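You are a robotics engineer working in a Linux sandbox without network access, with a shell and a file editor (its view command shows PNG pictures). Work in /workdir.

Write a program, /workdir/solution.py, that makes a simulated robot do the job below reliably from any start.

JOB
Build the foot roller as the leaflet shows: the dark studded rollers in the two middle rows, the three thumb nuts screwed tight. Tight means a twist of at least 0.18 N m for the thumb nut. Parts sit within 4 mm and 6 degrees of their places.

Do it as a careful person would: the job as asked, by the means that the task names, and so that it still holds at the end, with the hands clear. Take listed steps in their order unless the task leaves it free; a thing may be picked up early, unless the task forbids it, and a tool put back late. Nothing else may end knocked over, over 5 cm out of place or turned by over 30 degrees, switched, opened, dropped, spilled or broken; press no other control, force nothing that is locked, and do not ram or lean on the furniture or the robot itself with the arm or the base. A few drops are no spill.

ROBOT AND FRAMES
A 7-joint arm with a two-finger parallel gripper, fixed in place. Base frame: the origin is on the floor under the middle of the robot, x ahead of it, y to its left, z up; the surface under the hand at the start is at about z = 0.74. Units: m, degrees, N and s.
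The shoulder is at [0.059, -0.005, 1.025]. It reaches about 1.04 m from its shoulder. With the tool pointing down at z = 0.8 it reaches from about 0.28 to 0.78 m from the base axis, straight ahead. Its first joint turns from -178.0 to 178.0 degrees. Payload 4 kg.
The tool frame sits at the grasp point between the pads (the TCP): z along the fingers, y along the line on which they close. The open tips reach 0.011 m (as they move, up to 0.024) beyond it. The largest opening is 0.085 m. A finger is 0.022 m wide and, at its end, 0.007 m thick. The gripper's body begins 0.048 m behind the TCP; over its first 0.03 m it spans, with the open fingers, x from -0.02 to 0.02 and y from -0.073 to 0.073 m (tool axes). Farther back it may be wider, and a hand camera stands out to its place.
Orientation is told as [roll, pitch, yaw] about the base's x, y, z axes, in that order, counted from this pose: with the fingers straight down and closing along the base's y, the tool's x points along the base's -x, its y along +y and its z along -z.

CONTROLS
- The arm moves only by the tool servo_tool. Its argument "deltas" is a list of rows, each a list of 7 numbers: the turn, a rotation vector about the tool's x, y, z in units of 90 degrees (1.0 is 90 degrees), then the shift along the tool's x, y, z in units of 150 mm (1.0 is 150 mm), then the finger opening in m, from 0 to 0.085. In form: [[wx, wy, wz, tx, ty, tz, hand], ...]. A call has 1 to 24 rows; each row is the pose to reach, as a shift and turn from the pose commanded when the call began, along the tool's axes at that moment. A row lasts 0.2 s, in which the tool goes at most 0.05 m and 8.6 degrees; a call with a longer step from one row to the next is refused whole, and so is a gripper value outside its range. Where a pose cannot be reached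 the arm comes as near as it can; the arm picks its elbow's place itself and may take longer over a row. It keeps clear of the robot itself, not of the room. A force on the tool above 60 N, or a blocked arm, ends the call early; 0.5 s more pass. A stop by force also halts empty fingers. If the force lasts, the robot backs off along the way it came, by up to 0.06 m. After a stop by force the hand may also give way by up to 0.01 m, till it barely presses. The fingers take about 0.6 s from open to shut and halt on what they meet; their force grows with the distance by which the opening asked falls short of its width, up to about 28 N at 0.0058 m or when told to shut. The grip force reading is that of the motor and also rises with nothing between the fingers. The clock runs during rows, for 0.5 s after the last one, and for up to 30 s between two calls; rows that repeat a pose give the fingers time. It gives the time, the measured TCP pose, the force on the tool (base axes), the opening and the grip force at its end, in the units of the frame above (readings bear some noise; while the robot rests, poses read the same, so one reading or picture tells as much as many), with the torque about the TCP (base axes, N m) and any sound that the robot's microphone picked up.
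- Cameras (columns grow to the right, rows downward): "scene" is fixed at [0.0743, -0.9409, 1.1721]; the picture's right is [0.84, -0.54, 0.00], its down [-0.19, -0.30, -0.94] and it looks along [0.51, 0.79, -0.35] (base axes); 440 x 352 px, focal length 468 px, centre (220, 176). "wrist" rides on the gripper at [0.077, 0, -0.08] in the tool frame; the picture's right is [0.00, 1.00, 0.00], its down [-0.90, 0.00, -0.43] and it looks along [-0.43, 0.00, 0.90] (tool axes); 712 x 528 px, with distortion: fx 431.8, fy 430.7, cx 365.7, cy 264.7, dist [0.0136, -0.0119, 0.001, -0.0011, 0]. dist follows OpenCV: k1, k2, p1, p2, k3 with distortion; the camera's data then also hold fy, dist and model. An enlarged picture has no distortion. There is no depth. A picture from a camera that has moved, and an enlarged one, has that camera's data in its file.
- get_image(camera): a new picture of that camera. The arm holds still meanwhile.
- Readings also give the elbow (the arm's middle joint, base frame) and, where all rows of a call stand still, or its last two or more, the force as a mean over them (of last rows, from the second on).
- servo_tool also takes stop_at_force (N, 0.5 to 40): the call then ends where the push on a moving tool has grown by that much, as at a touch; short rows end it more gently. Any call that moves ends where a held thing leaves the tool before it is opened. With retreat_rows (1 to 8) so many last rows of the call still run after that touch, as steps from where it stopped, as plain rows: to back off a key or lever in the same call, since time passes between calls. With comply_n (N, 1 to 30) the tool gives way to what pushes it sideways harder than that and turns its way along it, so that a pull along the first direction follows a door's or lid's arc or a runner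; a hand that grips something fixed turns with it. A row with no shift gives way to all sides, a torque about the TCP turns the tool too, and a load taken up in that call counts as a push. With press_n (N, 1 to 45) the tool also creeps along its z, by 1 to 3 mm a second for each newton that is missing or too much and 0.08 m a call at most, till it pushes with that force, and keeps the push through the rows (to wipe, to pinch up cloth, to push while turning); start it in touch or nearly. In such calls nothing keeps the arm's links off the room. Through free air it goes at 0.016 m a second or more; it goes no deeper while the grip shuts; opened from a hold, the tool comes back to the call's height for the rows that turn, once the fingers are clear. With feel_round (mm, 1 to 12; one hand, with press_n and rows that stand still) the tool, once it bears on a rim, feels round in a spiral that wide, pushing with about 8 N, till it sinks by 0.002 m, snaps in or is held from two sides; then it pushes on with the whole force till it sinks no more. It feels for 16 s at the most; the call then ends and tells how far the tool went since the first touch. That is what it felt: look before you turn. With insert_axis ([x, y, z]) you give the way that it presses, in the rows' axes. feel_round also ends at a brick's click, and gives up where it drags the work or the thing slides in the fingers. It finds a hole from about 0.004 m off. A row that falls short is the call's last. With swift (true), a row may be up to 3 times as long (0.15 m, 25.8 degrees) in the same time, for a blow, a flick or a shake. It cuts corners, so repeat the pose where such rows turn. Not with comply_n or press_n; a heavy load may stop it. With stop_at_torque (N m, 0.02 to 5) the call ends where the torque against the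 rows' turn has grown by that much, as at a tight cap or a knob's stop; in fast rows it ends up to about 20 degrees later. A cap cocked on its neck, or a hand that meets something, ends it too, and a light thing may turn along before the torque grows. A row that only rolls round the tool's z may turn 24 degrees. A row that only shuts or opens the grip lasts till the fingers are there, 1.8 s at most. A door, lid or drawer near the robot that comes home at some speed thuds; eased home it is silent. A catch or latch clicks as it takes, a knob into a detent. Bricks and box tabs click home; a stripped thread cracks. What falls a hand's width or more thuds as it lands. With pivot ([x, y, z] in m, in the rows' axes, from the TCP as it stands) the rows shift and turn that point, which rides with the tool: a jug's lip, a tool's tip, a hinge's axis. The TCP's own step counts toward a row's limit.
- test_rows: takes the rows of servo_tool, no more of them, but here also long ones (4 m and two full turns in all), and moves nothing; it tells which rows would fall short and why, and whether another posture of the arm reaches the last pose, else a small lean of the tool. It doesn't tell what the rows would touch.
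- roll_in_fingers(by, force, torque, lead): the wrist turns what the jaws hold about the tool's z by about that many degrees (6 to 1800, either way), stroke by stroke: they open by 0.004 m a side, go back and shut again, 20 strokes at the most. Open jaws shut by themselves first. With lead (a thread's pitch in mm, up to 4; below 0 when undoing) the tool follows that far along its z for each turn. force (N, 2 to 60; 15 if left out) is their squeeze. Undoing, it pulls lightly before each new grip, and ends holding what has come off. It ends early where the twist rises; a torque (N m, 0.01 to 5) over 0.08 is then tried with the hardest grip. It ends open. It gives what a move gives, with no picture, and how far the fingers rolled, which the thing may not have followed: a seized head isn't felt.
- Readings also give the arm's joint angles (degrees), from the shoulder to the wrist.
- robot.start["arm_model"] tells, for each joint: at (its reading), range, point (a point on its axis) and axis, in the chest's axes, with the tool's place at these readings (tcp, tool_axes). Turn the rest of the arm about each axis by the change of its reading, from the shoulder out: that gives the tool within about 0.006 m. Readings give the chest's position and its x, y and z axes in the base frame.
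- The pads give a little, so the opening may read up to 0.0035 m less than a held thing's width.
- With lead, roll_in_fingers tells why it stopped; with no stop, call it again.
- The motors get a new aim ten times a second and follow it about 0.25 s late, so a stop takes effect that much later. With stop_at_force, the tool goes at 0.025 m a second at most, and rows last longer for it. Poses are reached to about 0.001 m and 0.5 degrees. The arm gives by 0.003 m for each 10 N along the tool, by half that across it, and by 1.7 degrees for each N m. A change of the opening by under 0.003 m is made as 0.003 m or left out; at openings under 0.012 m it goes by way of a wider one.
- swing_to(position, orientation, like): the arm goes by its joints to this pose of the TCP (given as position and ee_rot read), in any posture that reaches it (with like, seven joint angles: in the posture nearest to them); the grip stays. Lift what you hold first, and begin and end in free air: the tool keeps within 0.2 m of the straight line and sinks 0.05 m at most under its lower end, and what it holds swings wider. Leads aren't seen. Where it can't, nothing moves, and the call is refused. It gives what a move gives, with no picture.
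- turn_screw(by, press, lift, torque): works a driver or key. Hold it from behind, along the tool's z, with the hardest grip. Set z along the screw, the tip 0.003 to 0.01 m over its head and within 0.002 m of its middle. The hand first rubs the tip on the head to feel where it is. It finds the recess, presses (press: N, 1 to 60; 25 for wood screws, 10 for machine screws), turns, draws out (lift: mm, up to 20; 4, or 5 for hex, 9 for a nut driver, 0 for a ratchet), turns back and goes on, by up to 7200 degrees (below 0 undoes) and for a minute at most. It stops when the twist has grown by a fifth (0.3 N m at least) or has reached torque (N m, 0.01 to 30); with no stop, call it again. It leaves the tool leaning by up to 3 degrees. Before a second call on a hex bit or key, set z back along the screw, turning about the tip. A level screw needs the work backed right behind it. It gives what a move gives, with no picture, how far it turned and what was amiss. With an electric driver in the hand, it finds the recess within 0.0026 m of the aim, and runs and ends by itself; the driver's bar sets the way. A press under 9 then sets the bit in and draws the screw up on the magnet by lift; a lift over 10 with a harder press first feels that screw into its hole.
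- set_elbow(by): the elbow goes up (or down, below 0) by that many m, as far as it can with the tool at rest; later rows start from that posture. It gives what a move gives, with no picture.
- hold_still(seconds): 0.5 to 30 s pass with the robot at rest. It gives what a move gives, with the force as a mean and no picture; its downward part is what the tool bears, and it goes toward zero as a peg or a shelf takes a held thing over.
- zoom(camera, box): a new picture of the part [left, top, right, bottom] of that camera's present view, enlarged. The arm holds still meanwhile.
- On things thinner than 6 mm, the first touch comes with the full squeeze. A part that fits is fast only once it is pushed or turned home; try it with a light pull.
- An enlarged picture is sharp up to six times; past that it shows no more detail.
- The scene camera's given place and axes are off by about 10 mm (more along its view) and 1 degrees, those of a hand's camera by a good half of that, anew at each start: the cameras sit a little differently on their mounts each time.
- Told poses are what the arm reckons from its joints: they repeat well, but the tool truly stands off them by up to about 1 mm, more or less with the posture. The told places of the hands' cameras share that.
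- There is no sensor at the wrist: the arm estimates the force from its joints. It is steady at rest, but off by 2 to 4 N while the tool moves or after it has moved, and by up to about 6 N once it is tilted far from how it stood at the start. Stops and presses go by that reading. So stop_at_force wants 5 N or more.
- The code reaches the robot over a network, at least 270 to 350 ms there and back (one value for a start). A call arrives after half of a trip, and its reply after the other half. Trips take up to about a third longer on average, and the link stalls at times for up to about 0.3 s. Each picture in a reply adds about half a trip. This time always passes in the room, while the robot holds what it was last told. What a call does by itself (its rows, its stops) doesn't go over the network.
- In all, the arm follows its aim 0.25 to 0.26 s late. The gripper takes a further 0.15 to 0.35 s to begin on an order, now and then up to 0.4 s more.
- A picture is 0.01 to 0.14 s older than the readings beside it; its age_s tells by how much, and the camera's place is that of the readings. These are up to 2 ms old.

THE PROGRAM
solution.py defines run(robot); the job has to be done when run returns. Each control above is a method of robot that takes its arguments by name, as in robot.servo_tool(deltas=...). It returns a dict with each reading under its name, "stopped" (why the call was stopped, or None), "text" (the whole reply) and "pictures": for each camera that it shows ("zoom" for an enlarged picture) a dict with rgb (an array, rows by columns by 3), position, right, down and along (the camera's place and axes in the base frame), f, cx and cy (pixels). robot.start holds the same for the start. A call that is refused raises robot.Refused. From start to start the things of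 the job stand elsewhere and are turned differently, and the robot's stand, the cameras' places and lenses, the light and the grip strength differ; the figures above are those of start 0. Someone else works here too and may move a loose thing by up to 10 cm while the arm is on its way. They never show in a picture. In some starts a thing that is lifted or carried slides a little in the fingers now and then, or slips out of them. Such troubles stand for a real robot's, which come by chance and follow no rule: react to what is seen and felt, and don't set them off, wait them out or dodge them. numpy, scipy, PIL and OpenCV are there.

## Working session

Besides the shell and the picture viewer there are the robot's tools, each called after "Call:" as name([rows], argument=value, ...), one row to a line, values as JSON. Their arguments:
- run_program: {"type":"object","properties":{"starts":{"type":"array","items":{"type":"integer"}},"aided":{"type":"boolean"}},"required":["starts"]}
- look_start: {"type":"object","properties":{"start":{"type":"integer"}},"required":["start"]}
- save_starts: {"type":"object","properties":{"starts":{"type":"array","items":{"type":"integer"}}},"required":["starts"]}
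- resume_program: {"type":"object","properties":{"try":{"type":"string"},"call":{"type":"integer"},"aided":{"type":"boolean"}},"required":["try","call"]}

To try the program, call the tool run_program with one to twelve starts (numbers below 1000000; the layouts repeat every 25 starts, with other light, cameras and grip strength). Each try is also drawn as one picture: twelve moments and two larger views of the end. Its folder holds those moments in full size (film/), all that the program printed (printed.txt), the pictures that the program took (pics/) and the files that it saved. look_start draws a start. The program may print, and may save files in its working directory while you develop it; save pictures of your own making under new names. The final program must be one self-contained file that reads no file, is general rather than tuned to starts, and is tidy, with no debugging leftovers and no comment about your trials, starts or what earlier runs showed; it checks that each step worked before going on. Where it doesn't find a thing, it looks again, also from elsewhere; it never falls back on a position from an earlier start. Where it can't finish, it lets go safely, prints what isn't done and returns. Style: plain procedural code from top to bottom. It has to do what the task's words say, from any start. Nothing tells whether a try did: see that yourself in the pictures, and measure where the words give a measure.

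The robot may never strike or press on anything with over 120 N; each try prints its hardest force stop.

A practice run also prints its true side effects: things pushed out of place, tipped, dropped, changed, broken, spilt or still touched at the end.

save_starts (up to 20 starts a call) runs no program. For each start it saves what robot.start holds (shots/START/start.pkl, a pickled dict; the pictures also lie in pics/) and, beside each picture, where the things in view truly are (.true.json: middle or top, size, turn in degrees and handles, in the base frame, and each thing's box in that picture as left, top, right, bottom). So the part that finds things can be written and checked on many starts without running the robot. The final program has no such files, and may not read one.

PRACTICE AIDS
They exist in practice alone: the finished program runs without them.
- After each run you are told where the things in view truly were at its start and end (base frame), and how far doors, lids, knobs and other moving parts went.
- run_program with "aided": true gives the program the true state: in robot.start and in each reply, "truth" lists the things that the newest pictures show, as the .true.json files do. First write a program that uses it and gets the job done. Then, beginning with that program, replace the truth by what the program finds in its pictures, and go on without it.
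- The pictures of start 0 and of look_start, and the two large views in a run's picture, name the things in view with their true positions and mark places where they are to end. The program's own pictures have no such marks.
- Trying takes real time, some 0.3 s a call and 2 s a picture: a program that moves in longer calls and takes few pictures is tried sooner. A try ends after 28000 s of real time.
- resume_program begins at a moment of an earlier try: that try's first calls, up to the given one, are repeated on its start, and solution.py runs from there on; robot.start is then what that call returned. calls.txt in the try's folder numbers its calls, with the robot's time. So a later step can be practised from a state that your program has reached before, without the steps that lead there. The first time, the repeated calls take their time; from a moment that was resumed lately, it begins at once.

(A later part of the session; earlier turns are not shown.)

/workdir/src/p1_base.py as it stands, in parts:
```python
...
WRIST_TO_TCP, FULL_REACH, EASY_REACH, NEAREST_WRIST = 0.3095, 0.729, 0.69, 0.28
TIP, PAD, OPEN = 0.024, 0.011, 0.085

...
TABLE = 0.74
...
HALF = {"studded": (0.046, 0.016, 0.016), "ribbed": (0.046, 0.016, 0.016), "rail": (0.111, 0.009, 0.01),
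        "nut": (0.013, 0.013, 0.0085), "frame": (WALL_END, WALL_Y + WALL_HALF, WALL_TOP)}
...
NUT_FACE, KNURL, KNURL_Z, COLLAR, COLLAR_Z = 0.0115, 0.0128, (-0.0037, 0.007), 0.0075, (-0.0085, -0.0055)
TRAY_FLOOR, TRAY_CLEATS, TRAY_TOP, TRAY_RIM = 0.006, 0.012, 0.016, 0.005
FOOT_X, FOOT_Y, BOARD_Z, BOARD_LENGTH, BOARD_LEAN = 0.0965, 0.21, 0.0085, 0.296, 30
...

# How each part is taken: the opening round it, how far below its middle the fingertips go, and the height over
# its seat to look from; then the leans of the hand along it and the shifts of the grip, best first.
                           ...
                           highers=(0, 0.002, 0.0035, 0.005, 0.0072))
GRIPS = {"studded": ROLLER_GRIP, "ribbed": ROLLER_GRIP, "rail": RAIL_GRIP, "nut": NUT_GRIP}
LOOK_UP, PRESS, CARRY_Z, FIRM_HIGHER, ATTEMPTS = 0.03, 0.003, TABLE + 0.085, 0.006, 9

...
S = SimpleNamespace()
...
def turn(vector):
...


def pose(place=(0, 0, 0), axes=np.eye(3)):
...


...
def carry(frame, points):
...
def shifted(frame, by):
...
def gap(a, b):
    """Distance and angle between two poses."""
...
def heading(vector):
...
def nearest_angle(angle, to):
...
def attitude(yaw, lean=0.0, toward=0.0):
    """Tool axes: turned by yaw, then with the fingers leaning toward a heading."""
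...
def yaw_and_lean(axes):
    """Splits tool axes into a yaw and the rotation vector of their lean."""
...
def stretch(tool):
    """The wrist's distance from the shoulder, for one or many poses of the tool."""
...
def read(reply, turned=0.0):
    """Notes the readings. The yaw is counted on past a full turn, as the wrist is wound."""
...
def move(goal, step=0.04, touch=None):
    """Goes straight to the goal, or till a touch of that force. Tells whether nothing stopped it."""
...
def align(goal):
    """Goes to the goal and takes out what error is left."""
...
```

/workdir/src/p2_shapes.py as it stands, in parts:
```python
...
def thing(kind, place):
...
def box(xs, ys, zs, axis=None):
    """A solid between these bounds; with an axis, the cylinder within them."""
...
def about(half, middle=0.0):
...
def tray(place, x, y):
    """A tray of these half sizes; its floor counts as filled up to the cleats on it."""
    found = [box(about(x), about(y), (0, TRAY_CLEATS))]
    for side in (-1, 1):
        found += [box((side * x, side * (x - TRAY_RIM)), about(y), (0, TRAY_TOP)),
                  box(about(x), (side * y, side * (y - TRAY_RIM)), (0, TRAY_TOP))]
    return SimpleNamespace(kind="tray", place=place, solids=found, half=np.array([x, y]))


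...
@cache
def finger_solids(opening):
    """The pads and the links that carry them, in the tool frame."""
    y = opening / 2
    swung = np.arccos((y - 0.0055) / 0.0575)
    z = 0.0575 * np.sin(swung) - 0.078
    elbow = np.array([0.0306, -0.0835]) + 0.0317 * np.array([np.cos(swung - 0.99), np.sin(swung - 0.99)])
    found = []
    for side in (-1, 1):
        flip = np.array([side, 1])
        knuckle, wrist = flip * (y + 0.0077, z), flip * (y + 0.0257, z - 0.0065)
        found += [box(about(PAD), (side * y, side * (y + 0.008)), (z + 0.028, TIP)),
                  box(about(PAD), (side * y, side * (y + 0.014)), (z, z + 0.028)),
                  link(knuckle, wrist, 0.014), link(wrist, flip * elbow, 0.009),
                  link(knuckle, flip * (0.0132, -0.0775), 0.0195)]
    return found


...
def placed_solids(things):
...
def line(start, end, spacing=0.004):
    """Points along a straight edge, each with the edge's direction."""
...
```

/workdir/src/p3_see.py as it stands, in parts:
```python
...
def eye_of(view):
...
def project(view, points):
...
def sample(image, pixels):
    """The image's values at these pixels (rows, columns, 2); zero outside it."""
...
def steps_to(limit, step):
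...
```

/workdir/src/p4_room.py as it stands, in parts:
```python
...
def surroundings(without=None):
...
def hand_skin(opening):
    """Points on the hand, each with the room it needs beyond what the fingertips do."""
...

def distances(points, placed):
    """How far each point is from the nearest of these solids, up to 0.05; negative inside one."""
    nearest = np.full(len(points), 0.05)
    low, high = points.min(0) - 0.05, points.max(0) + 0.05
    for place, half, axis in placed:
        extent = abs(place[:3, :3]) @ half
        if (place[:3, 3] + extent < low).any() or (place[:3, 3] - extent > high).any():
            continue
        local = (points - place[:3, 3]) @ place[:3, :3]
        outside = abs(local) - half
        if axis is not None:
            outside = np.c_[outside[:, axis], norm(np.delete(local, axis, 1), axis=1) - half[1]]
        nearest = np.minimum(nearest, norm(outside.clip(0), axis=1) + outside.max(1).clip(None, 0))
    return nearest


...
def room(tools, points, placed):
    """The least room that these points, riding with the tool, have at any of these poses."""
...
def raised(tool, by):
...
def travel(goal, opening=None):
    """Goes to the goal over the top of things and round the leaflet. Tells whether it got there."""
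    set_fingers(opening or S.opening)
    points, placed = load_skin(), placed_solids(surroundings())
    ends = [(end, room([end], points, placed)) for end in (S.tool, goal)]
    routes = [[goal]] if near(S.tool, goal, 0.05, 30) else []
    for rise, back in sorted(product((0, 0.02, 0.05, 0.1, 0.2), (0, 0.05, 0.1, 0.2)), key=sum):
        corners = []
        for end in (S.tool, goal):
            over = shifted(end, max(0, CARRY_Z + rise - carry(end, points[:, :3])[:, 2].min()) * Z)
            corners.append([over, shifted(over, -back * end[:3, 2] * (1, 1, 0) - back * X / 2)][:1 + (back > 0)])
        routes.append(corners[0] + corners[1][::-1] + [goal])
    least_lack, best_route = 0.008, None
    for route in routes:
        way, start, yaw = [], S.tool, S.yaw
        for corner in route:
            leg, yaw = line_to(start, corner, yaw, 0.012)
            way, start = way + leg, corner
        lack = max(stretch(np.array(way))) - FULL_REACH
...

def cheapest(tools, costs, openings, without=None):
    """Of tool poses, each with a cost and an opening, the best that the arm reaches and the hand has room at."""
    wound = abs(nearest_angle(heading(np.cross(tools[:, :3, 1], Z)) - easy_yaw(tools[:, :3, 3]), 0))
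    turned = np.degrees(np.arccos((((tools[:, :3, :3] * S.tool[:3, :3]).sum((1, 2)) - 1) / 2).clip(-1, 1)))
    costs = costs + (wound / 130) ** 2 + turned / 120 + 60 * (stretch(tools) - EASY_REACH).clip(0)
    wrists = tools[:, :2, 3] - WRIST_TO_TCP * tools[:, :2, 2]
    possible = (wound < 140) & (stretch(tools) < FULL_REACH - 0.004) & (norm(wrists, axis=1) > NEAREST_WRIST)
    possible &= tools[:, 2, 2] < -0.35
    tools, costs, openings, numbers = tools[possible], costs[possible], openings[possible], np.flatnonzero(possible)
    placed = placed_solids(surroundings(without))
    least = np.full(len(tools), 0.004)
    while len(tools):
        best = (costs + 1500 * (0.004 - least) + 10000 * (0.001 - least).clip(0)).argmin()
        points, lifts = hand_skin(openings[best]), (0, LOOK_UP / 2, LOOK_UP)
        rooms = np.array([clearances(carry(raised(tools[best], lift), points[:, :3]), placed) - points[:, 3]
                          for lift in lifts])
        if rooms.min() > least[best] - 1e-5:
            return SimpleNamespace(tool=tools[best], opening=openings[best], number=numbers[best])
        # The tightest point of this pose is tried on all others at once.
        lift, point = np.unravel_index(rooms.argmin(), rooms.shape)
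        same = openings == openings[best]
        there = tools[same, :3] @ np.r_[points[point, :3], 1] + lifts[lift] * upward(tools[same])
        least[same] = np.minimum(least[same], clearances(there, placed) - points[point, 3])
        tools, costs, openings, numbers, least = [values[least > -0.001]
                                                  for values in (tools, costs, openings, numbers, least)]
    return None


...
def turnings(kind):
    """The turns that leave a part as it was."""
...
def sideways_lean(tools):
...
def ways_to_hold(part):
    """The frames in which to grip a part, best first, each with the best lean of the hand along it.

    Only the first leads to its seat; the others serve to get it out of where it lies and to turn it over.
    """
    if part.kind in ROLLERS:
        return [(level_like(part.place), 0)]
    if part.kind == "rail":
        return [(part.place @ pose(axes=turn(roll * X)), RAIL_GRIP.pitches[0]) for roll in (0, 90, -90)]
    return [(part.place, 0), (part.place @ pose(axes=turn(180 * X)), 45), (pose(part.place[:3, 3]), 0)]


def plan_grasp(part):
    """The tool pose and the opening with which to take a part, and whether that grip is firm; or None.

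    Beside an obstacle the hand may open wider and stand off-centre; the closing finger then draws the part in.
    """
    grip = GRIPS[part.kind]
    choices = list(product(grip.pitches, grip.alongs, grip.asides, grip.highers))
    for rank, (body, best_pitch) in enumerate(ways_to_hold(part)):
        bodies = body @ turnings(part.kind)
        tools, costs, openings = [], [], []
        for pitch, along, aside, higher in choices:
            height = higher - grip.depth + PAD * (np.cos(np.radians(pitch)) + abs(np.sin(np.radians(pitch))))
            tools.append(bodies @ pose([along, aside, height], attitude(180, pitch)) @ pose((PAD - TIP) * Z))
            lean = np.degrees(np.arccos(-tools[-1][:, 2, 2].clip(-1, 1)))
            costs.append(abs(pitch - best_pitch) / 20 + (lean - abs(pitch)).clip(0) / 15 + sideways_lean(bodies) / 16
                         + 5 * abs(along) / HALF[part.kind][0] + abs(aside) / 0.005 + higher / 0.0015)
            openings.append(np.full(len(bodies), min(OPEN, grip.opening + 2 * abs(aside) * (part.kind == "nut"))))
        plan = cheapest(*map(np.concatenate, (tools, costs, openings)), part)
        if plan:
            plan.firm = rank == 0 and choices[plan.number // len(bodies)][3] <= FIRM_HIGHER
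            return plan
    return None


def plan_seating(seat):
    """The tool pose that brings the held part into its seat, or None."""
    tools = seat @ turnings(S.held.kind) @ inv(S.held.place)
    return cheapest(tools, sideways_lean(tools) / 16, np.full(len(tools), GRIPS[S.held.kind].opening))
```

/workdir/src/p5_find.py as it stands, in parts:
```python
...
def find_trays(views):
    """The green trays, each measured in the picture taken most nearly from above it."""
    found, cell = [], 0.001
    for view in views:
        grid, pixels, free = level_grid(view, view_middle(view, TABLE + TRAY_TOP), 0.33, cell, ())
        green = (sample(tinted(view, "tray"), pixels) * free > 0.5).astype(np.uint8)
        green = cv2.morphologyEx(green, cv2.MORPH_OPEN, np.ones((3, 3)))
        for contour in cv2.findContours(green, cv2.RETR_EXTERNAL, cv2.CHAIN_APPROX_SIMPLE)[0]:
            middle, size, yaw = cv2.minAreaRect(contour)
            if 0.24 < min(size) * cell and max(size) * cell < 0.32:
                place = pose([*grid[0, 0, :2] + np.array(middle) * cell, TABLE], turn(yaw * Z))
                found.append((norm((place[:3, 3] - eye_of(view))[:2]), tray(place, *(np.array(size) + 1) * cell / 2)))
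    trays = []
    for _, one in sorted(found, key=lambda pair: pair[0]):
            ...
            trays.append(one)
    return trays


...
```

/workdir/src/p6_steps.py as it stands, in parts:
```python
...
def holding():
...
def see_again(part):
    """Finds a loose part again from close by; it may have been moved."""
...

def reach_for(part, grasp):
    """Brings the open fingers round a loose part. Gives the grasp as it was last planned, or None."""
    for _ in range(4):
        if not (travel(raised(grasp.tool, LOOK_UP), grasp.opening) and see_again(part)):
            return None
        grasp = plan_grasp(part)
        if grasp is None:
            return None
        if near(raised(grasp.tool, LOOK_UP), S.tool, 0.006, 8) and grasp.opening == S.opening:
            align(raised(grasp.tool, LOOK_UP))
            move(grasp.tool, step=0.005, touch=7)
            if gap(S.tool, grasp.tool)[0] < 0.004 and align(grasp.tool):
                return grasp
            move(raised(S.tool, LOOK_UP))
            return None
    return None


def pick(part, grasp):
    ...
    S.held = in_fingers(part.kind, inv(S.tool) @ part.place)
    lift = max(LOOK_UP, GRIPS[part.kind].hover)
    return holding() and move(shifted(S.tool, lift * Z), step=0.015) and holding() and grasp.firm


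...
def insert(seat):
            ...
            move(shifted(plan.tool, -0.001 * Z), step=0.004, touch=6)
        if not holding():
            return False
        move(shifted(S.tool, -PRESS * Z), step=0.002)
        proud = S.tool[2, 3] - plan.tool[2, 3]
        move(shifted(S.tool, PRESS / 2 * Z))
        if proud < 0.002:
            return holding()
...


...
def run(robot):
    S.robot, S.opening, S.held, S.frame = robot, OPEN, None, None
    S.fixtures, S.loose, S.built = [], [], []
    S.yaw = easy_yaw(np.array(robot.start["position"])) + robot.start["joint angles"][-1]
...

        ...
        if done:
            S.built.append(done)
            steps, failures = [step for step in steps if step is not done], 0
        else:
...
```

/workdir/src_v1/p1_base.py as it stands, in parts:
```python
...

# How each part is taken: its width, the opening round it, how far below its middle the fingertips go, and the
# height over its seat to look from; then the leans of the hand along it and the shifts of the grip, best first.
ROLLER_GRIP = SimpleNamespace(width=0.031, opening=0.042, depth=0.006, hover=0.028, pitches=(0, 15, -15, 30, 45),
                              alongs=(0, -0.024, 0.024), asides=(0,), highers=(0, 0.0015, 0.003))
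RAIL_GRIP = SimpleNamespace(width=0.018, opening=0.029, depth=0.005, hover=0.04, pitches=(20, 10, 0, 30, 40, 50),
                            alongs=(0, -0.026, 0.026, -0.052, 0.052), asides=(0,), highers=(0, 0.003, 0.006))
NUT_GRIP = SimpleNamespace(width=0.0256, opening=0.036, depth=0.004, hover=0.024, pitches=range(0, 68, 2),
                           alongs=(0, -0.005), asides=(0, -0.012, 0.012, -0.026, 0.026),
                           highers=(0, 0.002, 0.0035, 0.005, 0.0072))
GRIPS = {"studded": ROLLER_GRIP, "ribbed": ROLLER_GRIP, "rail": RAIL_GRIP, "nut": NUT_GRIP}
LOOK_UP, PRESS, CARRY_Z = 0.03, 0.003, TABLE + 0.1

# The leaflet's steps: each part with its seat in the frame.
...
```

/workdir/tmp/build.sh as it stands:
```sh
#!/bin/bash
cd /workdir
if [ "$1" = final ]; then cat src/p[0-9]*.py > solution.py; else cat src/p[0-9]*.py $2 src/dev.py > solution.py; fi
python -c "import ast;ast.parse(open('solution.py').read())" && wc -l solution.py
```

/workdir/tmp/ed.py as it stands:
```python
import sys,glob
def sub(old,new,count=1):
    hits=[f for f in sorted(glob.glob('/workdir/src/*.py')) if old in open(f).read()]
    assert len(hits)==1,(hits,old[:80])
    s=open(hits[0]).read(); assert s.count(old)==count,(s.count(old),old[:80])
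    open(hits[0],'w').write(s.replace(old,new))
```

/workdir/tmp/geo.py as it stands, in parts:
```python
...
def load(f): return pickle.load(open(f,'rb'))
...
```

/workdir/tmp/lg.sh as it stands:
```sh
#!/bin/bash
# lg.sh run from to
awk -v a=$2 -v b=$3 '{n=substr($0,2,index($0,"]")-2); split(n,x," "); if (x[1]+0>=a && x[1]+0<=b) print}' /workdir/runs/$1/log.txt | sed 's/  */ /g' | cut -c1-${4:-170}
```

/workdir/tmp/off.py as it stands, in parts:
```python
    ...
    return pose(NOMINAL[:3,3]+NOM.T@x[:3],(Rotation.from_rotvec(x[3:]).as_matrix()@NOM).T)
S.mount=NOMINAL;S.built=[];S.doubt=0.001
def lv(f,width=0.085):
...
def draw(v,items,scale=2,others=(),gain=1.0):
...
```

```bash
cd /workdir; tmp/lg.sh 016_start23 260 300 200; echo; tmp/lg.sh 016_start23 345 400 200;  echo; tmp/lg.sh 016_start23 490 700 200
```

```text
[263 493] see_frame True v33 [-0.1 -0. 0.1 0. -0.1 -0. ] m 0.54/0.54 err [-0.6 0.2 1. ] (tilt 0 yaw -90.0) 
[263 493] sits_right True [-0.2 -0.2 0.4 -0.6 0.2 -0. ] m 0.63 err [-0.5 0.6 0.5] (tilt 0 yaw -90.0) 
[263 493] --- ribbed [ 78. -59.5 33. ]
[268 503] see_again True v34 [613.8 254. 762.7] err [-0.2 0. 0.7] (tilt 0 yaw -90.0) tool [613.7 254.1 810.9] y-90 l0 j[ 16. 55. -18. 66. 16. 62. 55.] 
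[279 522] STOP servo_tool in row 6: the held thing left the tool; th [0.6136, 0.2543, 0.8104] [0.0, -0.2, 0.9] 0.0
[279 522] pick False w 0.0 [613.6 254.3 810.4] y-90 l0 firm True 
[279 522] build_in None 
[281 526] put_aside None [613.9 254.6 840.5] y-90 l0 

[348 696] see_frame True v47 [ 0.2 0. -0.1 -0. 0. -0.1] m 0.62/0.62 err [-0.1 0.1 0.9] (tilt 0 yaw -90.0) 
[348 696] sits_right True [-0.7 -0.5 0.4 -0.7 0.3 0. ] m 0.63 err [-1.1 0.7 0.4] (tilt 0 yaw -90.0) 
[348 696] --- rail [ 0. 119. 49.]
[354 707] see_again True v48 [ 489.9 -301.8 750. ] err [-0.1 0.2 0. ] (tilt 0 yaw 2.0) tool [ 486.4 -216.5 802.1] y-87 l20 j[-42. 48. -9. 86. -11. 60. 135.] 
[364 724] pick False w 0.0 [ 486.4 -216.9 772. ] y-88 l21 firm True 
[364 724] build_in None 
[366 727] put_aside None [ 486.5 -216.8 801.9] y-88 l21 
[396 786] survey v55 missing [0, 0, 0, 0] least merit 0.65 cpu10

[490 994] see_held True v66 slid [-0.3 0. -0.1 -0. -0.1 0.2] m 0.74/0.72 err [0.4 0. 0.8] (tilt 1 yaw 90.0) 
[490 994] see_frame True v66 [ 0.1 -0. 0.2 0. -0.2 0.1] m 0.48/0.48 err [ 0.2 -0.1 1.1] (tilt 0 yaw -90.0) 
[496 1006] press [-1.4, 2.2, 8.7] [0.6353, -0.2195, 0.8113]
[497 1007] insert True [ 635.3 -219.5 811.3] y180 l20 j[-13. 45. 20. 91. -43. 33. 59.] off [-0.3 -0.5 0. ] 
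[501 1013] see_frame True v67 [-0.4 0.5 -0.5 -0. 0.1 -0.1] m 0.50/0.50 err [-0.3 0.4 0.6] (tilt 0 yaw -90.0) 
[501 1013] sits_right True [-0.7 -0.8 1.1 0.3 -0.1 0. ] m 0.76 err [-0.1 0.5 0.2] (tilt 0 yaw 90.0) 
[501 1013] --- nut [ 0. 119. 67.5]
[507 1028] see_again True v68 [ 880.7 -363.7 749.4] err [-0.3 0.3 1.4] (tilt 0 yaw 68.0) tool [ 870.6 -365.4 797.4] y-168 l58 j[-37. 79. -0. 37. -70. 43. 96.] 
[516 1044] STOP servo_tool in row 6: the held thing left the tool; th [0.8698, -0.3664, 0.8514] [1.5, 2.6, 0.0] 0.0
[516 1044] travel False [629.1 17.2 855.9] y-168 l58 at [ 869.8 -366.4 851.4] y-168 l58 
[516 1044] insert False [ 869.8 -366.4 851.4] y-168 l58 j[-37. 74. 2. 39. -69. 45. 92.] off [ 240.3 -383.9 19.5] 
[516 1044] build_in None 
[518 1048] put_aside None [ 870.1 -366.5 881.8] y-168 l58 
[548 1108] survey v75 missing [0, 0, 0, 0] least merit 0.26 
[560 1129] examine None v78 at [ 870.1 -366.5] -> nut[ 932. -367.3 749.3] ax[ 6. 1. -100.] zz-1.00 m0.57/0.42 err [0. 0.7 1.3] (tilt 180 yaw 113.0) cpu21
[560 1129] take_stock None missing [0, 0, 0, 0] cpu24
[560 1129] --- nut [ 0. 119. 67.5]
[561 1152] travel False [ 919.5 -368.3 795. ] y-177 l67 at [ 811.2 -353.6 893.3] y147 l28 
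[561 1152] pick False w 0.0363 [ 811.2 -353.6 893.3] y147 l28 firm False 
[561 1152] build_in None 
[561 1152] put_aside None [ 811.2 -353.6 893.3] y147 l28 
[589 1209] survey v85 missing [0, 0, 0, 0] least merit 0.50 
[598 1226] examine None v88 at [ 811.2 -353.6] -> nut[ 932.7 -367.4 749. ] ax[ 5. 0. -100.] zz-1.00 m0.56/0.45 err [0.7 0.6 1. ] (tilt 180 yaw 113.0) cpu32
[598 1226] take_stock None missing [0, 0, 0, 0] cpu34
[598 1226] --- nut [ 0. 119. 67.5]
[599 1258] travel False [ 920.2 -368.1 794.8] y-177 l67 at [ 763.3 -343.3 898.3] y148 l22 
[599 1258] pick False w 0.036 [ 763.3 -343.3 898.3] y148 l22 firm False 
[599 1258] build_in None 
[599 1258] put_aside None [ 763.3 -343.3 898.3] y148 l22 
[627 1316] survey v95 missing [0, 0, 0, 0] least merit 0.44 
[637 1334] examine None v98 at [ 763.3 -343.3] -> cpu14
[648 1364] examine None v101 at [ 928.8 -368.7] -> nut[ 932.2 -367.4 748.6] ax[ 5. 1. -100.] zz-1.00 m0.62/0.56 err [0.2 0.6 0.6] (tilt 180 yaw 113.0) cpu5
[648 1364] take_stock None missing [0, 0, 0, 0] cpu22
[648 1364] --- nut [ 0. 119. 67.5]
[649 1371] travel False [ 919.9 -368.5 794.9] y-177 l65 at [ 850.5 -365.7 883.6] y180 l36 
[649 1371] pick False w 0.0363 [ 850.5 -365.7 883.6] y180 l36 firm False 
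[649 1371] build_in None 
[649 1371] put_aside None [ 850.5 -365.7 883.6] y180 l36 
[677 1425] survey v108 missing [0, 0, 0, 0] least merit 0.54 
[686 1442] examine None v111 at [ 850.5 -365.7] -> nut[ 932.2 -367.6 748.8] ax[ 5. -1. -100.] zz-1.00 m0.60/0.55 err [0.2 0.4 0.8] (tilt 180 yaw 113.0) cpu5
[695 1461] examine None v114 at [ 725.5 -565.1] -> nut[ 725. -565.4 748.9] ax[ -0. 1. 100.] zz1.00 m0.67/0.65 err [ 0. -0.4 0.9] (tilt 0 yaw 112.0) cpu7
[695 1461] take_stock None missing [0, 0, 0, 0] cpu15
[695 1461] --- nut [ 0. 119. 67.5]
[696 1470] travel False [ 920.6 -368.2 796.8] y-174 l59 at [ 666.7 -551.9 893.2] y148 l27 
[696 1470] pick False w 0.0357 [ 666.7 -551.9 893.2] y148 l27 firm False 
[696 1470] build_in None 
[696 1470] put_aside None [ 666.7 -551.9 893.2] y148 l27 
```

```bash
cd /workdir; tmp/lg.sh 016_start23 396 425 220; cat > tmp/d1.py <<'E'
exec(open('/workdir/tmp/off.py').read())
ims=[]
for f in ['016_start23/v048','016_start23/v056','016_start20/v086','016_start20/v097']:
    v=lv(f'runs/{f}.pkl'); ims.append(draw(v,[],1))
    print(f,[(t['name'][-4:],t['centre'],t['yaw']) for t in v.p['truth'] if 'rail' in t['name'] and t['centre'][2]<.78 or 'nut' in t['name'] and t['centre'][2]<.78])
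cv2.imwrite('tmp/a.png',np.vstack([np.hstack(ims[:2]),np.hstack(ims[2:])]))
E
python tmp/d1.py
```

```text
[396 786] survey v55 missing [0, 0, 0, 0] least merit 0.65 cpu10
[405 812] examine None v58 at [ 486.5 -216.8] -> rai[ 419.5 -325.5 750.4] ax[ -9. 100. -1.] zz1.00 m0.83/0.69 err [0.5 0.5 0.4] (tilt 0 yaw 5.0) cpu45
[405 812] take_stock None missing [0, 0, 0, 0] cpu55
[405 812] --- rail [ 0. 119. 49.]
[410 850] see_again True v59 [ 644.8 -352.2 762.6] err [-0.2 -0.2 0.6] (tilt 0 yaw -90.0) tool [ 640.4 -352.6 814.6] y-180 l20 j[-25. 53. 23. 73. -43. 47. 65.] 
016_start23/v048 [('rail', [0.49, -0.302, 0.75], 2.0), ('rail', [0.645, -0.352, 0.762], -90.0), ('rail', [0.645, -0.404, 0.762], -90.0), (' nut', [0.462, -0.509, 0.748], 126.0), (' nut', [0.725, -0.565, 0.748], 112.0), (' nut', [0.881, -0.364, 0.748], 68.0), ('tray', [0.645, -0.39, 0.748], -90.0)]
016_start23/v056 [('rail', [0.419, -0.326, 0.75], 5.0), ('rail', [0.645, -0.352, 0.762], -90.0), ('rail', [0.645, -0.404, 0.762], -90.0), (' nut', [0.462, -0.509, 0.748], 126.0), (' nut', [0.725, -0.565, 0.748], 112.0), (' nut', [0.881, -0.364, 0.748], 68.0), ('tray', [0.645, -0.39, 0.748], -90.0)]
016_start20/v086 [(' nut', [0.771, -0.401, 0.754], -81.0), ('tray', [0.655, -0.292, 0.748], -90.0)]
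016_start20/v097 [(' nut', [0.771, -0.41, 0.754], -80.0), ('tray', [0.655, -0.295, 0.748], -91.0)]
```

View /workdir/tmp/a.png

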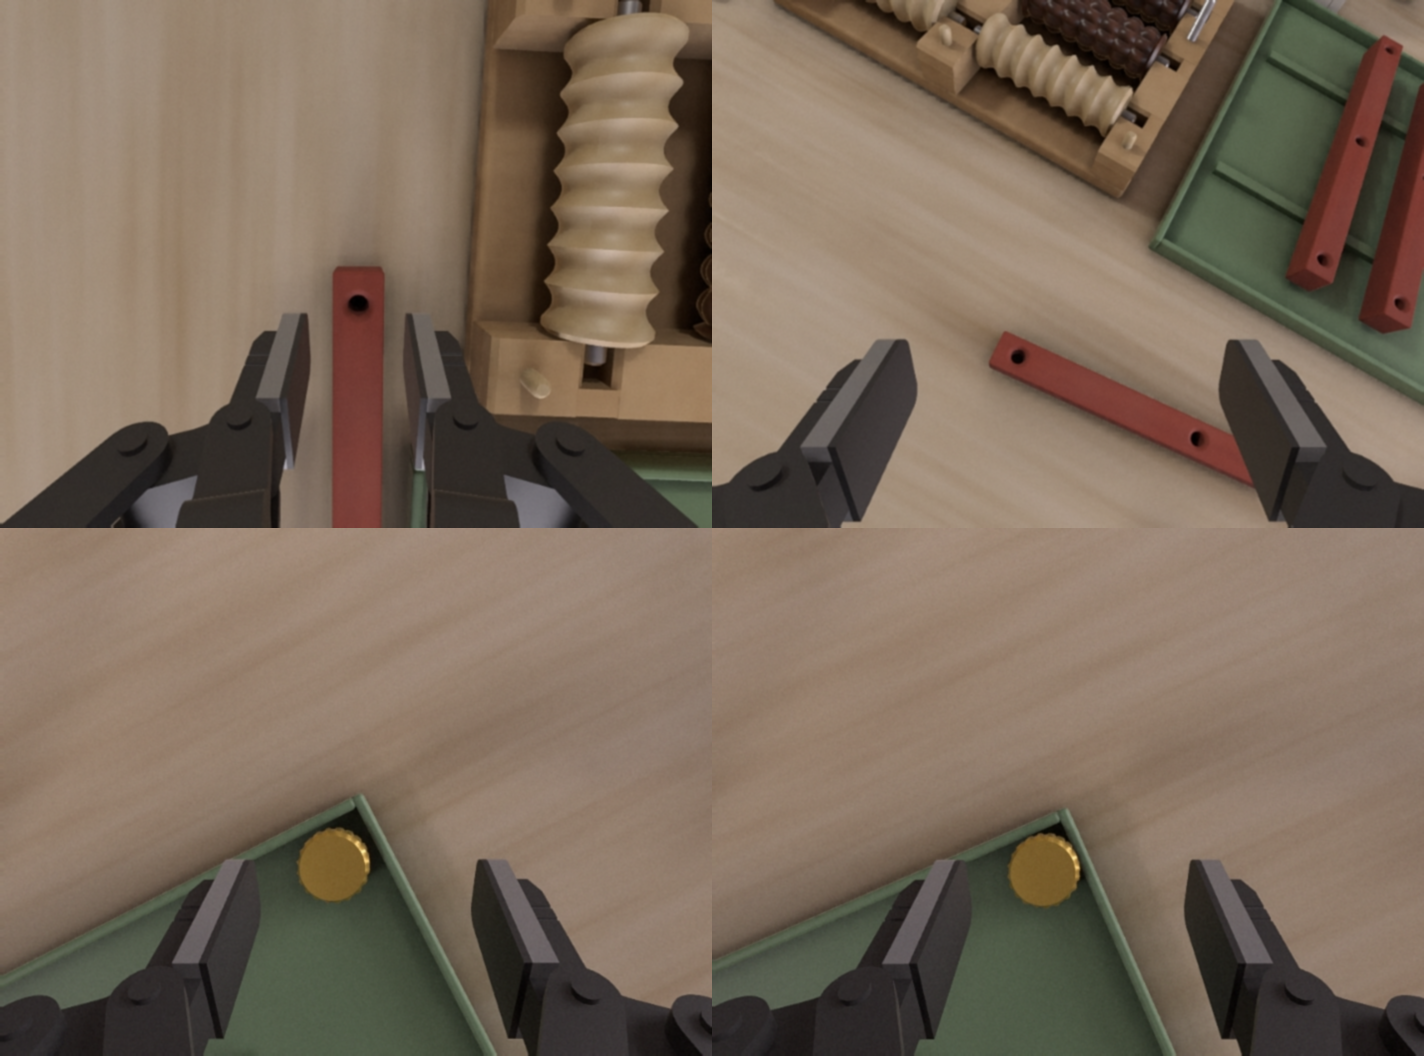

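```bash
cd /workdir; cat > tmp/d2.py <<'E'
exec(open('/workdir/tmp/off.py').read())
ims=[]
for f in ['016_start23/v074','016_start20/v092','016_start20/v005']:
    v=lv(f'runs/{f}.pkl')
    if f.endswith('005'):
        S0=pickle.load(open('runs/016_start20/v092.pkl','rb'))['state']; S.mount=S0['mount']; S.fixtures=S0['fixtures']
    tr=sorted([t for t in S.fixtures if t.kind=='tray'],key=lambda t:t.place[1,3])
    print([(t.place[:3,3],heading(t.place[:3,0]),t.half) for t in tr])
for run,n in (('016_start23',(69,76)),('016_start20',(87,94))):
  best=None
  for i in range(*n):
    v=lv(f'runs/{run}/v{i:03d}.pkl')
    t=sorted([t for t in S.fixtures if t.kind=='tray'],key=lambda t:t.place[1,3])[0]
    d=norm((eye_of(v)-t.place[:3,3])[:2])+ 2*(not (abs(project(v,t.place[:3,3])-(356,200))<130).all())
    if best is None or d<best[0]: best=d,v,t
  d,v,t=best
  P=pose(t.place[:3,3],turn(Z*nearest_angle(4*heading(t.place[:3,0]),0)/4))
  s=steps_to(.15,.0005)
  g=carry(P,s[:,None,None]*Y+s[None,:,None]*X+.012*Z)
  im=np.clip(sample(v.image,project(v,g))[:,:,::-1]*170,0,255).astype(np.uint8)
  for k in range(0,601,20): cv2.line(im,(k,0),(k,12 if k%100 else 25),(0,255,255),1)
  ims.append(im)
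cv2.imwrite('tmp/a.png',np.hstack(ims))
# far nut
v=lv('runs/016_start23/v078.pkl')
nut=thing('nut',pose([.932,-.3673,.7485],turn(180*X))); S.loose.append(nut)
g=plan_grasp(nut);print(g.tool[:3,3],yaw_and_lean(g.tool[:3,:3]),g.opening,stretch(g.tool),stretch(raised(g.tool,.03)),stretch(shifted(g.tool,.09*Z)))
pl=placed_solids(surroundings());pts=hand_skin(.036)
for z in (0,.03,.06,.09,.12): print(z,room([shifted(g.tool,z*Z)],pts,pl),room([raised(g.tool,z)],pts,pl),stretch(raised(g.tool,z)))
E
python tmp/d2.py
```

```text
[(array([ 0.64, -0.39,  0.74]), np.float64(89.99999999999999), array([0.13, 0.13])), (array([0.64, 0.19, 0.74]), np.float64(89.99999999999999), array([0.13, 0.14]))]
[(array([ 0.66, -0.29,  0.74]), np.float64(89.99999999999999), array([0.13, 0.14])), (array([0.66, 0.29, 0.74]), np.float64(89.99999999999999), array([0.13, 0.14]))]
[(array([ 0.66, -0.29,  0.74]), np.float64(89.99999999999999), array([0.13, 0.14])), (array([0.66, 0.29, 0.74]), np.float64(89.99999999999999), array([0.13, 0.14]))]
[ 0.92 -0.37  0.76] (np.float64(-174.0), array([  6.9 , -65.64,   0.  ])) 0.036 0.7154638187533102 0.710422561706305 0.7040764849325976
0 0.0045000000000000595 0.0045000000000000595 0.7154638187533102
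0.03 0.0029600493174737974 0.002960049331096423 0.710422561706305
0.06 -0.0026637569735937466 -0.0026637570035938684 0.7066200934123144
0.09 0.0009695953513883812 0.000969595351388409 0.7040764849383248
0.12 0.004715781193863812 0.004715781169264279 0.7028054046950594
```

View /workdir/tmp/a.png

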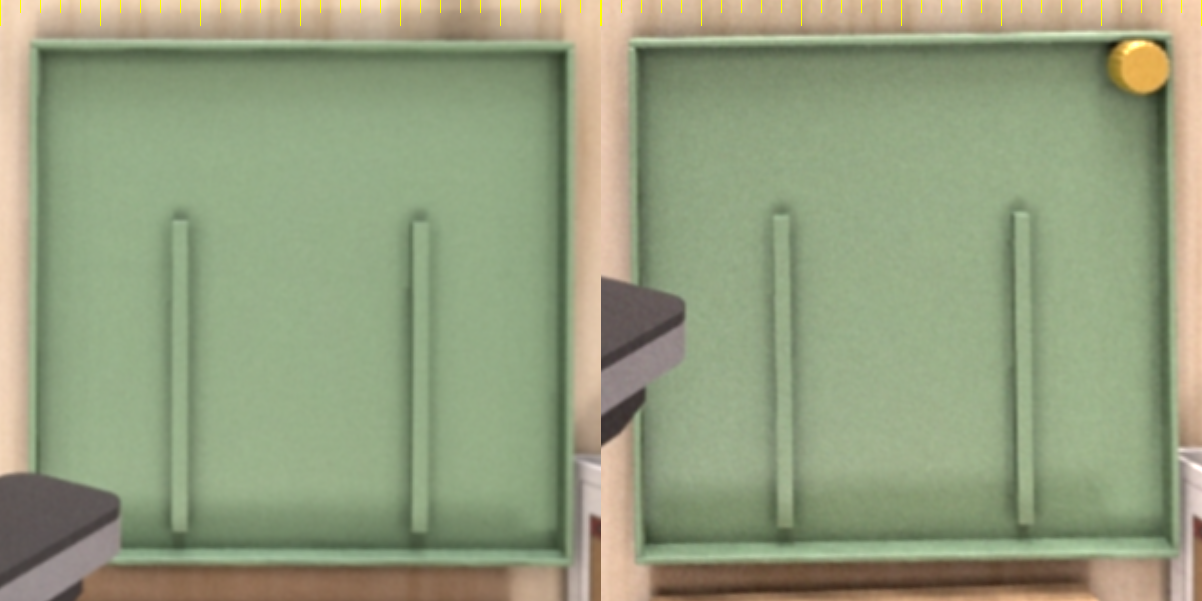

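```bash
cd /workdir; cat > tmp/e.py <<'E'
exec(open('/workdir/tmp/ed.py').read())
sub('''    """A tray of these half sizes; its floor counts as filled up to the cleats on it."""
    found = [box(about(x), about(y), (0, TRAY_CLEATS))]
    for side in (-1, 1):
        found += [box((side * x, side * (x - TRAY_RIM)), about(y), (0, TRAY_TOP)),
''','''    """A tray of these half sizes, with the cleats that the rails lie on."""
    found = [box(about(x), about(y), (0, TRAY_FLOOR))]
    for side in (-1, 1):
        found += [box(about(0.005, side * CLEAT_X), about(y), (0, TRAY_CLEATS)),
                  box((side * x, side * (x - TRAY_RIM)), about(y), (0, TRAY_TOP)),
''')
sub('''TRAY_FLOOR, TRAY_CLEATS, TRAY_TOP, TRAY_RIM = 0.006, 0.012, 0.016, 0.005''','''TRAY_FLOOR, TRAY_CLEATS, TRAY_TOP, TRAY_RIM, CLEAT_X = 0.006, 0.012, 0.016, 0.005, 0.06''')
sub('''            middle, size, yaw = cv2.minAreaRect(contour)
''','''            middle, size, yaw = cv2.minAreaRect(contour)
            size, yaw = size[::1 - 2 * (round(yaw / 90) % 2)], yaw - 90 * round(yaw / 90)
''')
sub('''@cache
def finger_solids(opening):
    """The pads and the links that carry them, in the tool frame."""
    y = opening / 2
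    swung = np.arccos((y - 0.0055) / 0.0575)
    z = 0.0575 * np.sin(swung) - 0.078
''','''def finger_swing(opening):
    """The angle in radians of the links that carry the fingers, and how far the tips are then drawn back."""
    swung = np.arccos((opening / 2 - 0.0055) / FINGER_LINK)
    return swung, FINGER_LINK * (1 - np.sin(swung))


@cache
def finger_solids(opening):
    """The pads and the links that carry them, in the tool frame."""
    swung, back = finger_swing(opening)
    y, z = opening / 2, -0.0205 - back
''')
sub('''(z + 0.028, TIP)),''','''(z + 0.028, TIP - back)),''')
sub('''TIP, PAD, OPEN = 0.024, 0.011, 0.085''','''TIP, PAD, OPEN, FINGER_LINK = 0.024, 0.011, 0.085, 0.0575''')
sub('''def distances(points, placed):''','''@cache
def swept_skin(opening, shut):
    """Points on the hand at an opening, and on its fingertips as they close from there."""
    tips = [hand_skin(round(width, 3)) for width in np.arange(shut, opening, 0.01)]
    return np.vstack([hand_skin(opening)] + [points[points[:, 2] > 0.005] for points in tips])


def distances(points, placed):''')
sub('''def cheapest(tools, costs, openings, without=None):
    """Of tool poses, each with a cost and an opening, the best that the arm reaches and the hand has room at."""''',
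'''def cheapest(tools, costs, openings, shut=OPEN, without=None):
    """Of tool poses, each with a cost and an opening, the best that the arm reaches and the hand has room to shut at."""''')
sub('''points, lifts = hand_skin(openings[best]), (0, LOOK_UP / 2, LOOK_UP)''','''points, lifts = swept_skin(openings[best], shut), (0, LOOK_UP / 2, LOOK_UP)''')
sub('''    possible = (wound < 140)''','''    for tool in S.missed:
        alike = (tools[:, :3, :3] * tool[:3, :3]).sum((1, 2)) > 2.9
        costs = costs + 2 * alike * (norm(tools[:, :3, 3] - tool[:3, 3], axis=1) < 0.012)
    possible = (wound < 140)''')
sub('''    for rise, back in sorted(product((0, 0.02, 0.05, 0.1, 0.2), (0, 0.05, 0.1, 0.2)), key=sum):
        corners = []
        for end in (S.tool, goal):
            over = shifted(end, max(0, CARRY_Z + rise - carry(end, points[:, :3])[:, 2].min()) * Z)
''','''    for up, back, out in sorted(product((0, 0.02, 0.05, 0.1, 0.2), (0, 0.05, 0.1, 0.2), (0, 0.04)), key=sum):
        corners = []
        for end in (S.tool, goal):
            over = shifted(end, max(0, CARRY_Z + up - carry(end, points[:, :3])[:, 2].min()) * Z)
            over[1, 3] += out * np.sign(end[1, 3] - S.frame.place[1, 3])
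''')
s=open('/workdir/src/p4_room.py').read()
a=s.index('def plan_grasp(part):'); b=s.index('def plan_seating(seat):')
s=s[:a]+'''def grip_pose(kind, pitch, along, aside, higher):
    """The tool's pose in a part's frame, and how much of the usual depth of the grip is lost with it."""
    sin, cos = abs(np.sin(np.radians(pitch))) + 1e-9, np.cos(np.radians(pitch))
    height = higher - GRIPS[kind].depth + PAD * (cos + sin)
    if kind == "nut":
        # A nut is met only along its middle, and first by the finger that still stands wide and drawn back.
        edge = height - min((PAD - along * sin) / cos, (PAD + along * cos) / sin)
        higher = edge + NUT_GRIP.depth + finger_swing(NUT_GRIP.width + 2 * abs(aside))[1]
    return pose([along, aside, height], attitude(180, pitch)) @ pose((PAD - TIP) * Z), higher


def plan_grasp(part):
    """The tool pose and the opening with which to take a part, and whether that grip is firm; or None.

    Beside an obstacle the hand may stand off-centre, for a nut opened wider; the closing finger draws the part in.
    """
    grip = GRIPS[part.kind]
    choices = [(choice, *grip_pose(part.kind, *choice))
               for choice in product(grip.pitches, grip.alongs, grip.asides, grip.highers)]
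    choices = [choice for choice in choices if choice[2] <= grip.highers[-1] + 0.002]
    for rank, (body, best_pitch) in enumerate(ways_to_hold(part)):
        bodies = body @ turnings(part.kind)
        tools, costs, openings = [], [], []
        for (pitch, along, aside, _), tool, lost in choices:
            tools.append(bodies @ tool)
            lean = np.degrees(np.arccos(-tools[-1][:, 2, 2].clip(-1, 1)))
            costs.append(abs(pitch - best_pitch) / 20 + (lean - abs(pitch)).clip(0) / 15 + sideways_lean(bodies) / 16
                         + 5 * abs(along) / HALF[part.kind][0] + abs(aside) / 0.005 + max(0, lost) / 0.0015)
            openings.append(np.full(len(bodies), grip.opening + 2 * abs(aside) * (part.kind == "nut")))
        plan = cheapest(*map(np.concatenate, (tools, costs, openings)), grip.width, part)
        if plan:
            plan.firm = rank == 0 and choices[plan.number // len(bodies)][2] <= FIRM_LOSS
            return plan
    return None


'''+s[b:]
s=s.replace('''    return cheapest(tools, sideways_lean(tools) / 16, np.full(len(tools), GRIPS[S.held.kind].opening))''','''    grip = GRIPS[S.held.kind]
    return cheapest(tools, sideways_lean(tools) / 16, np.full(len(tools), grip.opening), grip.width)''')
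open('/workdir/src/p4_room.py','w').write(s)
sub('FIRM_HIGHER, ATTEMPTS = 0.03, 0.003, TABLE + 0.085, 0.006, 9','FIRM_LOSS, ATTEMPTS = 0.03, 0.003, TABLE + 0.085, 0.0062, 9')
s=open('/workdir/src/p1_base.py').read()
a=s.index('# How each part is taken'); b=s.index('GRIPS = {')
s=s[:a]+'''# How each part is taken: its width, the opening round it, how far below its middle the fingertips go, and the
# height over its seat to look from; then the leans of the hand along it and the shifts of the grip to choose from.
ROLLER_GRIP = SimpleNamespace(width=0.031, opening=0.042, depth=0.006, hover=0.028, pitches=(0, 15, -15, 30, -30, 45),
                              alongs=(0, -0.012, 0.012, -0.024, 0.024, -0.036, 0.036), asides=(0, -0.003, 0.003),
                              highers=(0, 0.0015, 0.003, 0.0045))
RAIL_GRIP = SimpleNamespace(width=0.018, opening=0.029, depth=0.005, hover=0.04, pitches=(20, 10, 0, 30, 40, 50),
                            alongs=(0, -0.052, 0.052, -0.09, 0.09), asides=(0, -0.003, 0.003),
                            highers=(0, 0.003, 0.006, 0.009))
NUT_GRIP = SimpleNamespace(width=0.0256, opening=0.036, depth=0.004, hover=0.024, pitches=range(0, 68, 2),
                           alongs=(0, -0.004, 0.004), asides=(0, -0.004, 0.004, -0.012, 0.012),
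                           highers=(0, 0.002, 0.0035, 0.005, 0.0066))
'''+s[b:]
open('/workdir/src/p1_base.py','w').write(s)
sub('''def reach_for(part, grasp):''','''def reach_for(part, grasp):''')
sub('''            if gap(S.tool, grasp.tool)[0] < 0.004 and align(grasp.tool):
                return grasp
            move(raised(S.tool, LOOK_UP))
            return None
    return None
''','''            if gap(S.tool, grasp.tool)[0] < 0.004 and align(grasp.tool):
                return grasp
            move(raised(S.tool, LOOK_UP))
            break
    S.missed.append(grasp.tool)
    return None
''')
sub('''        if not (travel(raised(grasp.tool, LOOK_UP), grasp.opening) and see_again(part)):
            return None
        grasp = plan_grasp(part)
        if grasp is None:
            return None
''','''        if not travel(raised(grasp.tool, LOOK_UP), grasp.opening):
            break
        grasp = plan_grasp(part) if see_again(part) else None
        if grasp is None:
            return None
''')
sub('''    lift = max(LOOK_UP, GRIPS[part.kind].hover)
    return holding() and move(shifted(S.tool, lift * Z), step=0.015) and holding() and grasp.firm
''','''    if not holding():
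        S.missed.append(grasp.tool)
        return False
    lift = max(LOOK_UP, GRIPS[part.kind].hover)
    return move(shifted(S.tool, lift * Z), step=0.015) and holding() and grasp.firm
''')
sub('''    S.fixtures, S.loose, S.built = [], [], []''','''    S.fixtures, S.loose, S.built, S.missed = [], [], [], []''')
sub('''            S.built.append(done)
''','''            S.built, S.missed = S.built + [done], []
''')
sub('''    return [(part.place, 0), (part.place @ pose(axes=turn(180 * X)), 45), (pose(part.place[:3, 3]), 0)]''','''    return [(part.place, 0), (part.place @ pose(axes=turn(180 * X)), 45), (pose(part.place[:3, 3]), 0)]''')
E
python tmp/e.py; sed -i 's/S.mount=NOMINAL;S.built=\[\];/S.mount=NOMINAL;S.built=[];S.missed=[];/' tmp/off.py; tmp/build.sh
python - <<'E'
exec(open('/workdir/tmp/off.py').read())
for p,al in ((0,0),(24,0),(24,.004),(24,-.004),(45,0),(60,0),(60,-.004),(60,.004)):
    t,l=grip_pose('nut',p,al,0,0)
    c=carry(t,[[x,0,TIP] for x in (-PAD,PAD)]+[[x,0,TIP-.022] for x in (-PAD,PAD)])
    print(p,al,round(l*1000,1),c[:,[0,2]].ravel()*1000)
E
python tmp/t5.py 0 1 3 7 13 15 16 20 22 23 | cut -c1-260
```

```text
1455 solution.py
0 0 0.5 [-11.  -4.  11.  -4. -11.  18.  11.  18.]
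24 0 2.9 [ -5.57  -4.    14.52   4.95 -14.52  16.1    5.57  25.05]
24 0.004 4.7 [ -1.57  -4.    18.52   4.95 -10.52  16.1    9.57  25.05]
24 -0.004 1.2 [ -9.57  -4.    10.52   4.95 -18.52  16.1    1.57  25.05]
45 0 0.5 [  0.    -4.    15.56  11.56 -15.56  11.56  -0.    27.11]
60 0 2.8 [  4.03  -4.    15.03  15.05 -15.03   7.    -4.03  26.05]
60 -0.004 5.1 [  0.03  -4.    11.03  15.05 -19.03   7.    -8.03  26.05]
60 0.004 0.5 [  8.03  -4.    19.03  15.05 -11.03   7.    -0.03  26.05]
0 14 2 
1 14 2 nut(0.76,-0.68) y138 l58 r4.6 t-3.0 s0.708 o0.04 True|y137 r5.4
3 14 2 nut(0.90,-0.44) y153 l54 r5.3 t-2.9 s0.691 o0.04 True|y153 r8.3
7 14 2 
13 14 2 nut(0.87,-0.46) y-177 l64 r-0.5 t-3.2 s0.723 o0.06 False|y-177 r9.1
15 14 3 nut(0.83,-0.54) y147 l52 r5.3 t-2.9 s0.690 o0.04 True|y147 r7.8; nut(0.83,-0.39) y-159 l60 r2.0 t-3.1 s0.714 o0.04 True|y-159 r9.0
16 14 2 nut(0.75,-0.45) y117 l30 r4.1 t1.1 s0.687 o0.04 True|y118 r9.2
20 14 2 nut(0.77,-0.40) y180 l44 r8.4 t-2.7 s0.639 o0.06 True|y-179 r10.5
22 14 2 nut(0.93,-0.37) y-177 l56 r5.3 t-3.0 s0.722 o0.04 True|y-178 r10.2
23 14 2 rai(0.49,-0.30) y92 l20 r5.7 t-3.3 s0.437 o0.03 True|y180 r1.4; nut(0.88,-0.36) y-168 l58 r4.4 t-3.0 s0.702 o0.04 True|y-168 r9.7
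```

```bash
cd /workdir; cat > tmp/e.py <<'E'
exec(open('/workdir/tmp/ed.py').read())
sub('min((PAD - along * sin) / cos, (PAD + along * cos) / sin)','min((PAD + along * sin) / cos, (PAD - along * cos) / sin)')
E
python tmp/e.py; python tmp/t5.py 1 13 15 16 20 22 | cut -c1-260; tmp/build.sh dev src/stress.py
```

```text
1 14 2 nut(0.76,-0.68) y132 l60 r4.7 t-3.1 s0.700 o0.04 True|y131 r5.2
13 14 3 nut(0.87,-0.46) y-177 l64 r-0.5 t-3.2 s0.723 o0.06 True|y-177 r9.1
15 14 3 nut(0.83,-0.54) y147 l52 r5.3 t-2.9 s0.690 o0.04 True|y147 r7.8; nut(0.83,-0.39) y-159 l60 r2.0 t-3.1 s0.714 o0.04 True|y-159 r9.0
16 14 2 nut(0.75,-0.45) y165 l44 r8.4 t-2.7 s0.622 o0.06 True|y166 r10.0
20 14 2 nut(0.77,-0.40) y180 l44 r8.4 t-2.7 s0.639 o0.06 True|y-179 r10.5
22 14 2 nut(0.93,-0.37) y-177 l56 r5.3 t-3.0 s0.722 o0.04 True|y-178 r10.2
1480 solution.py
```

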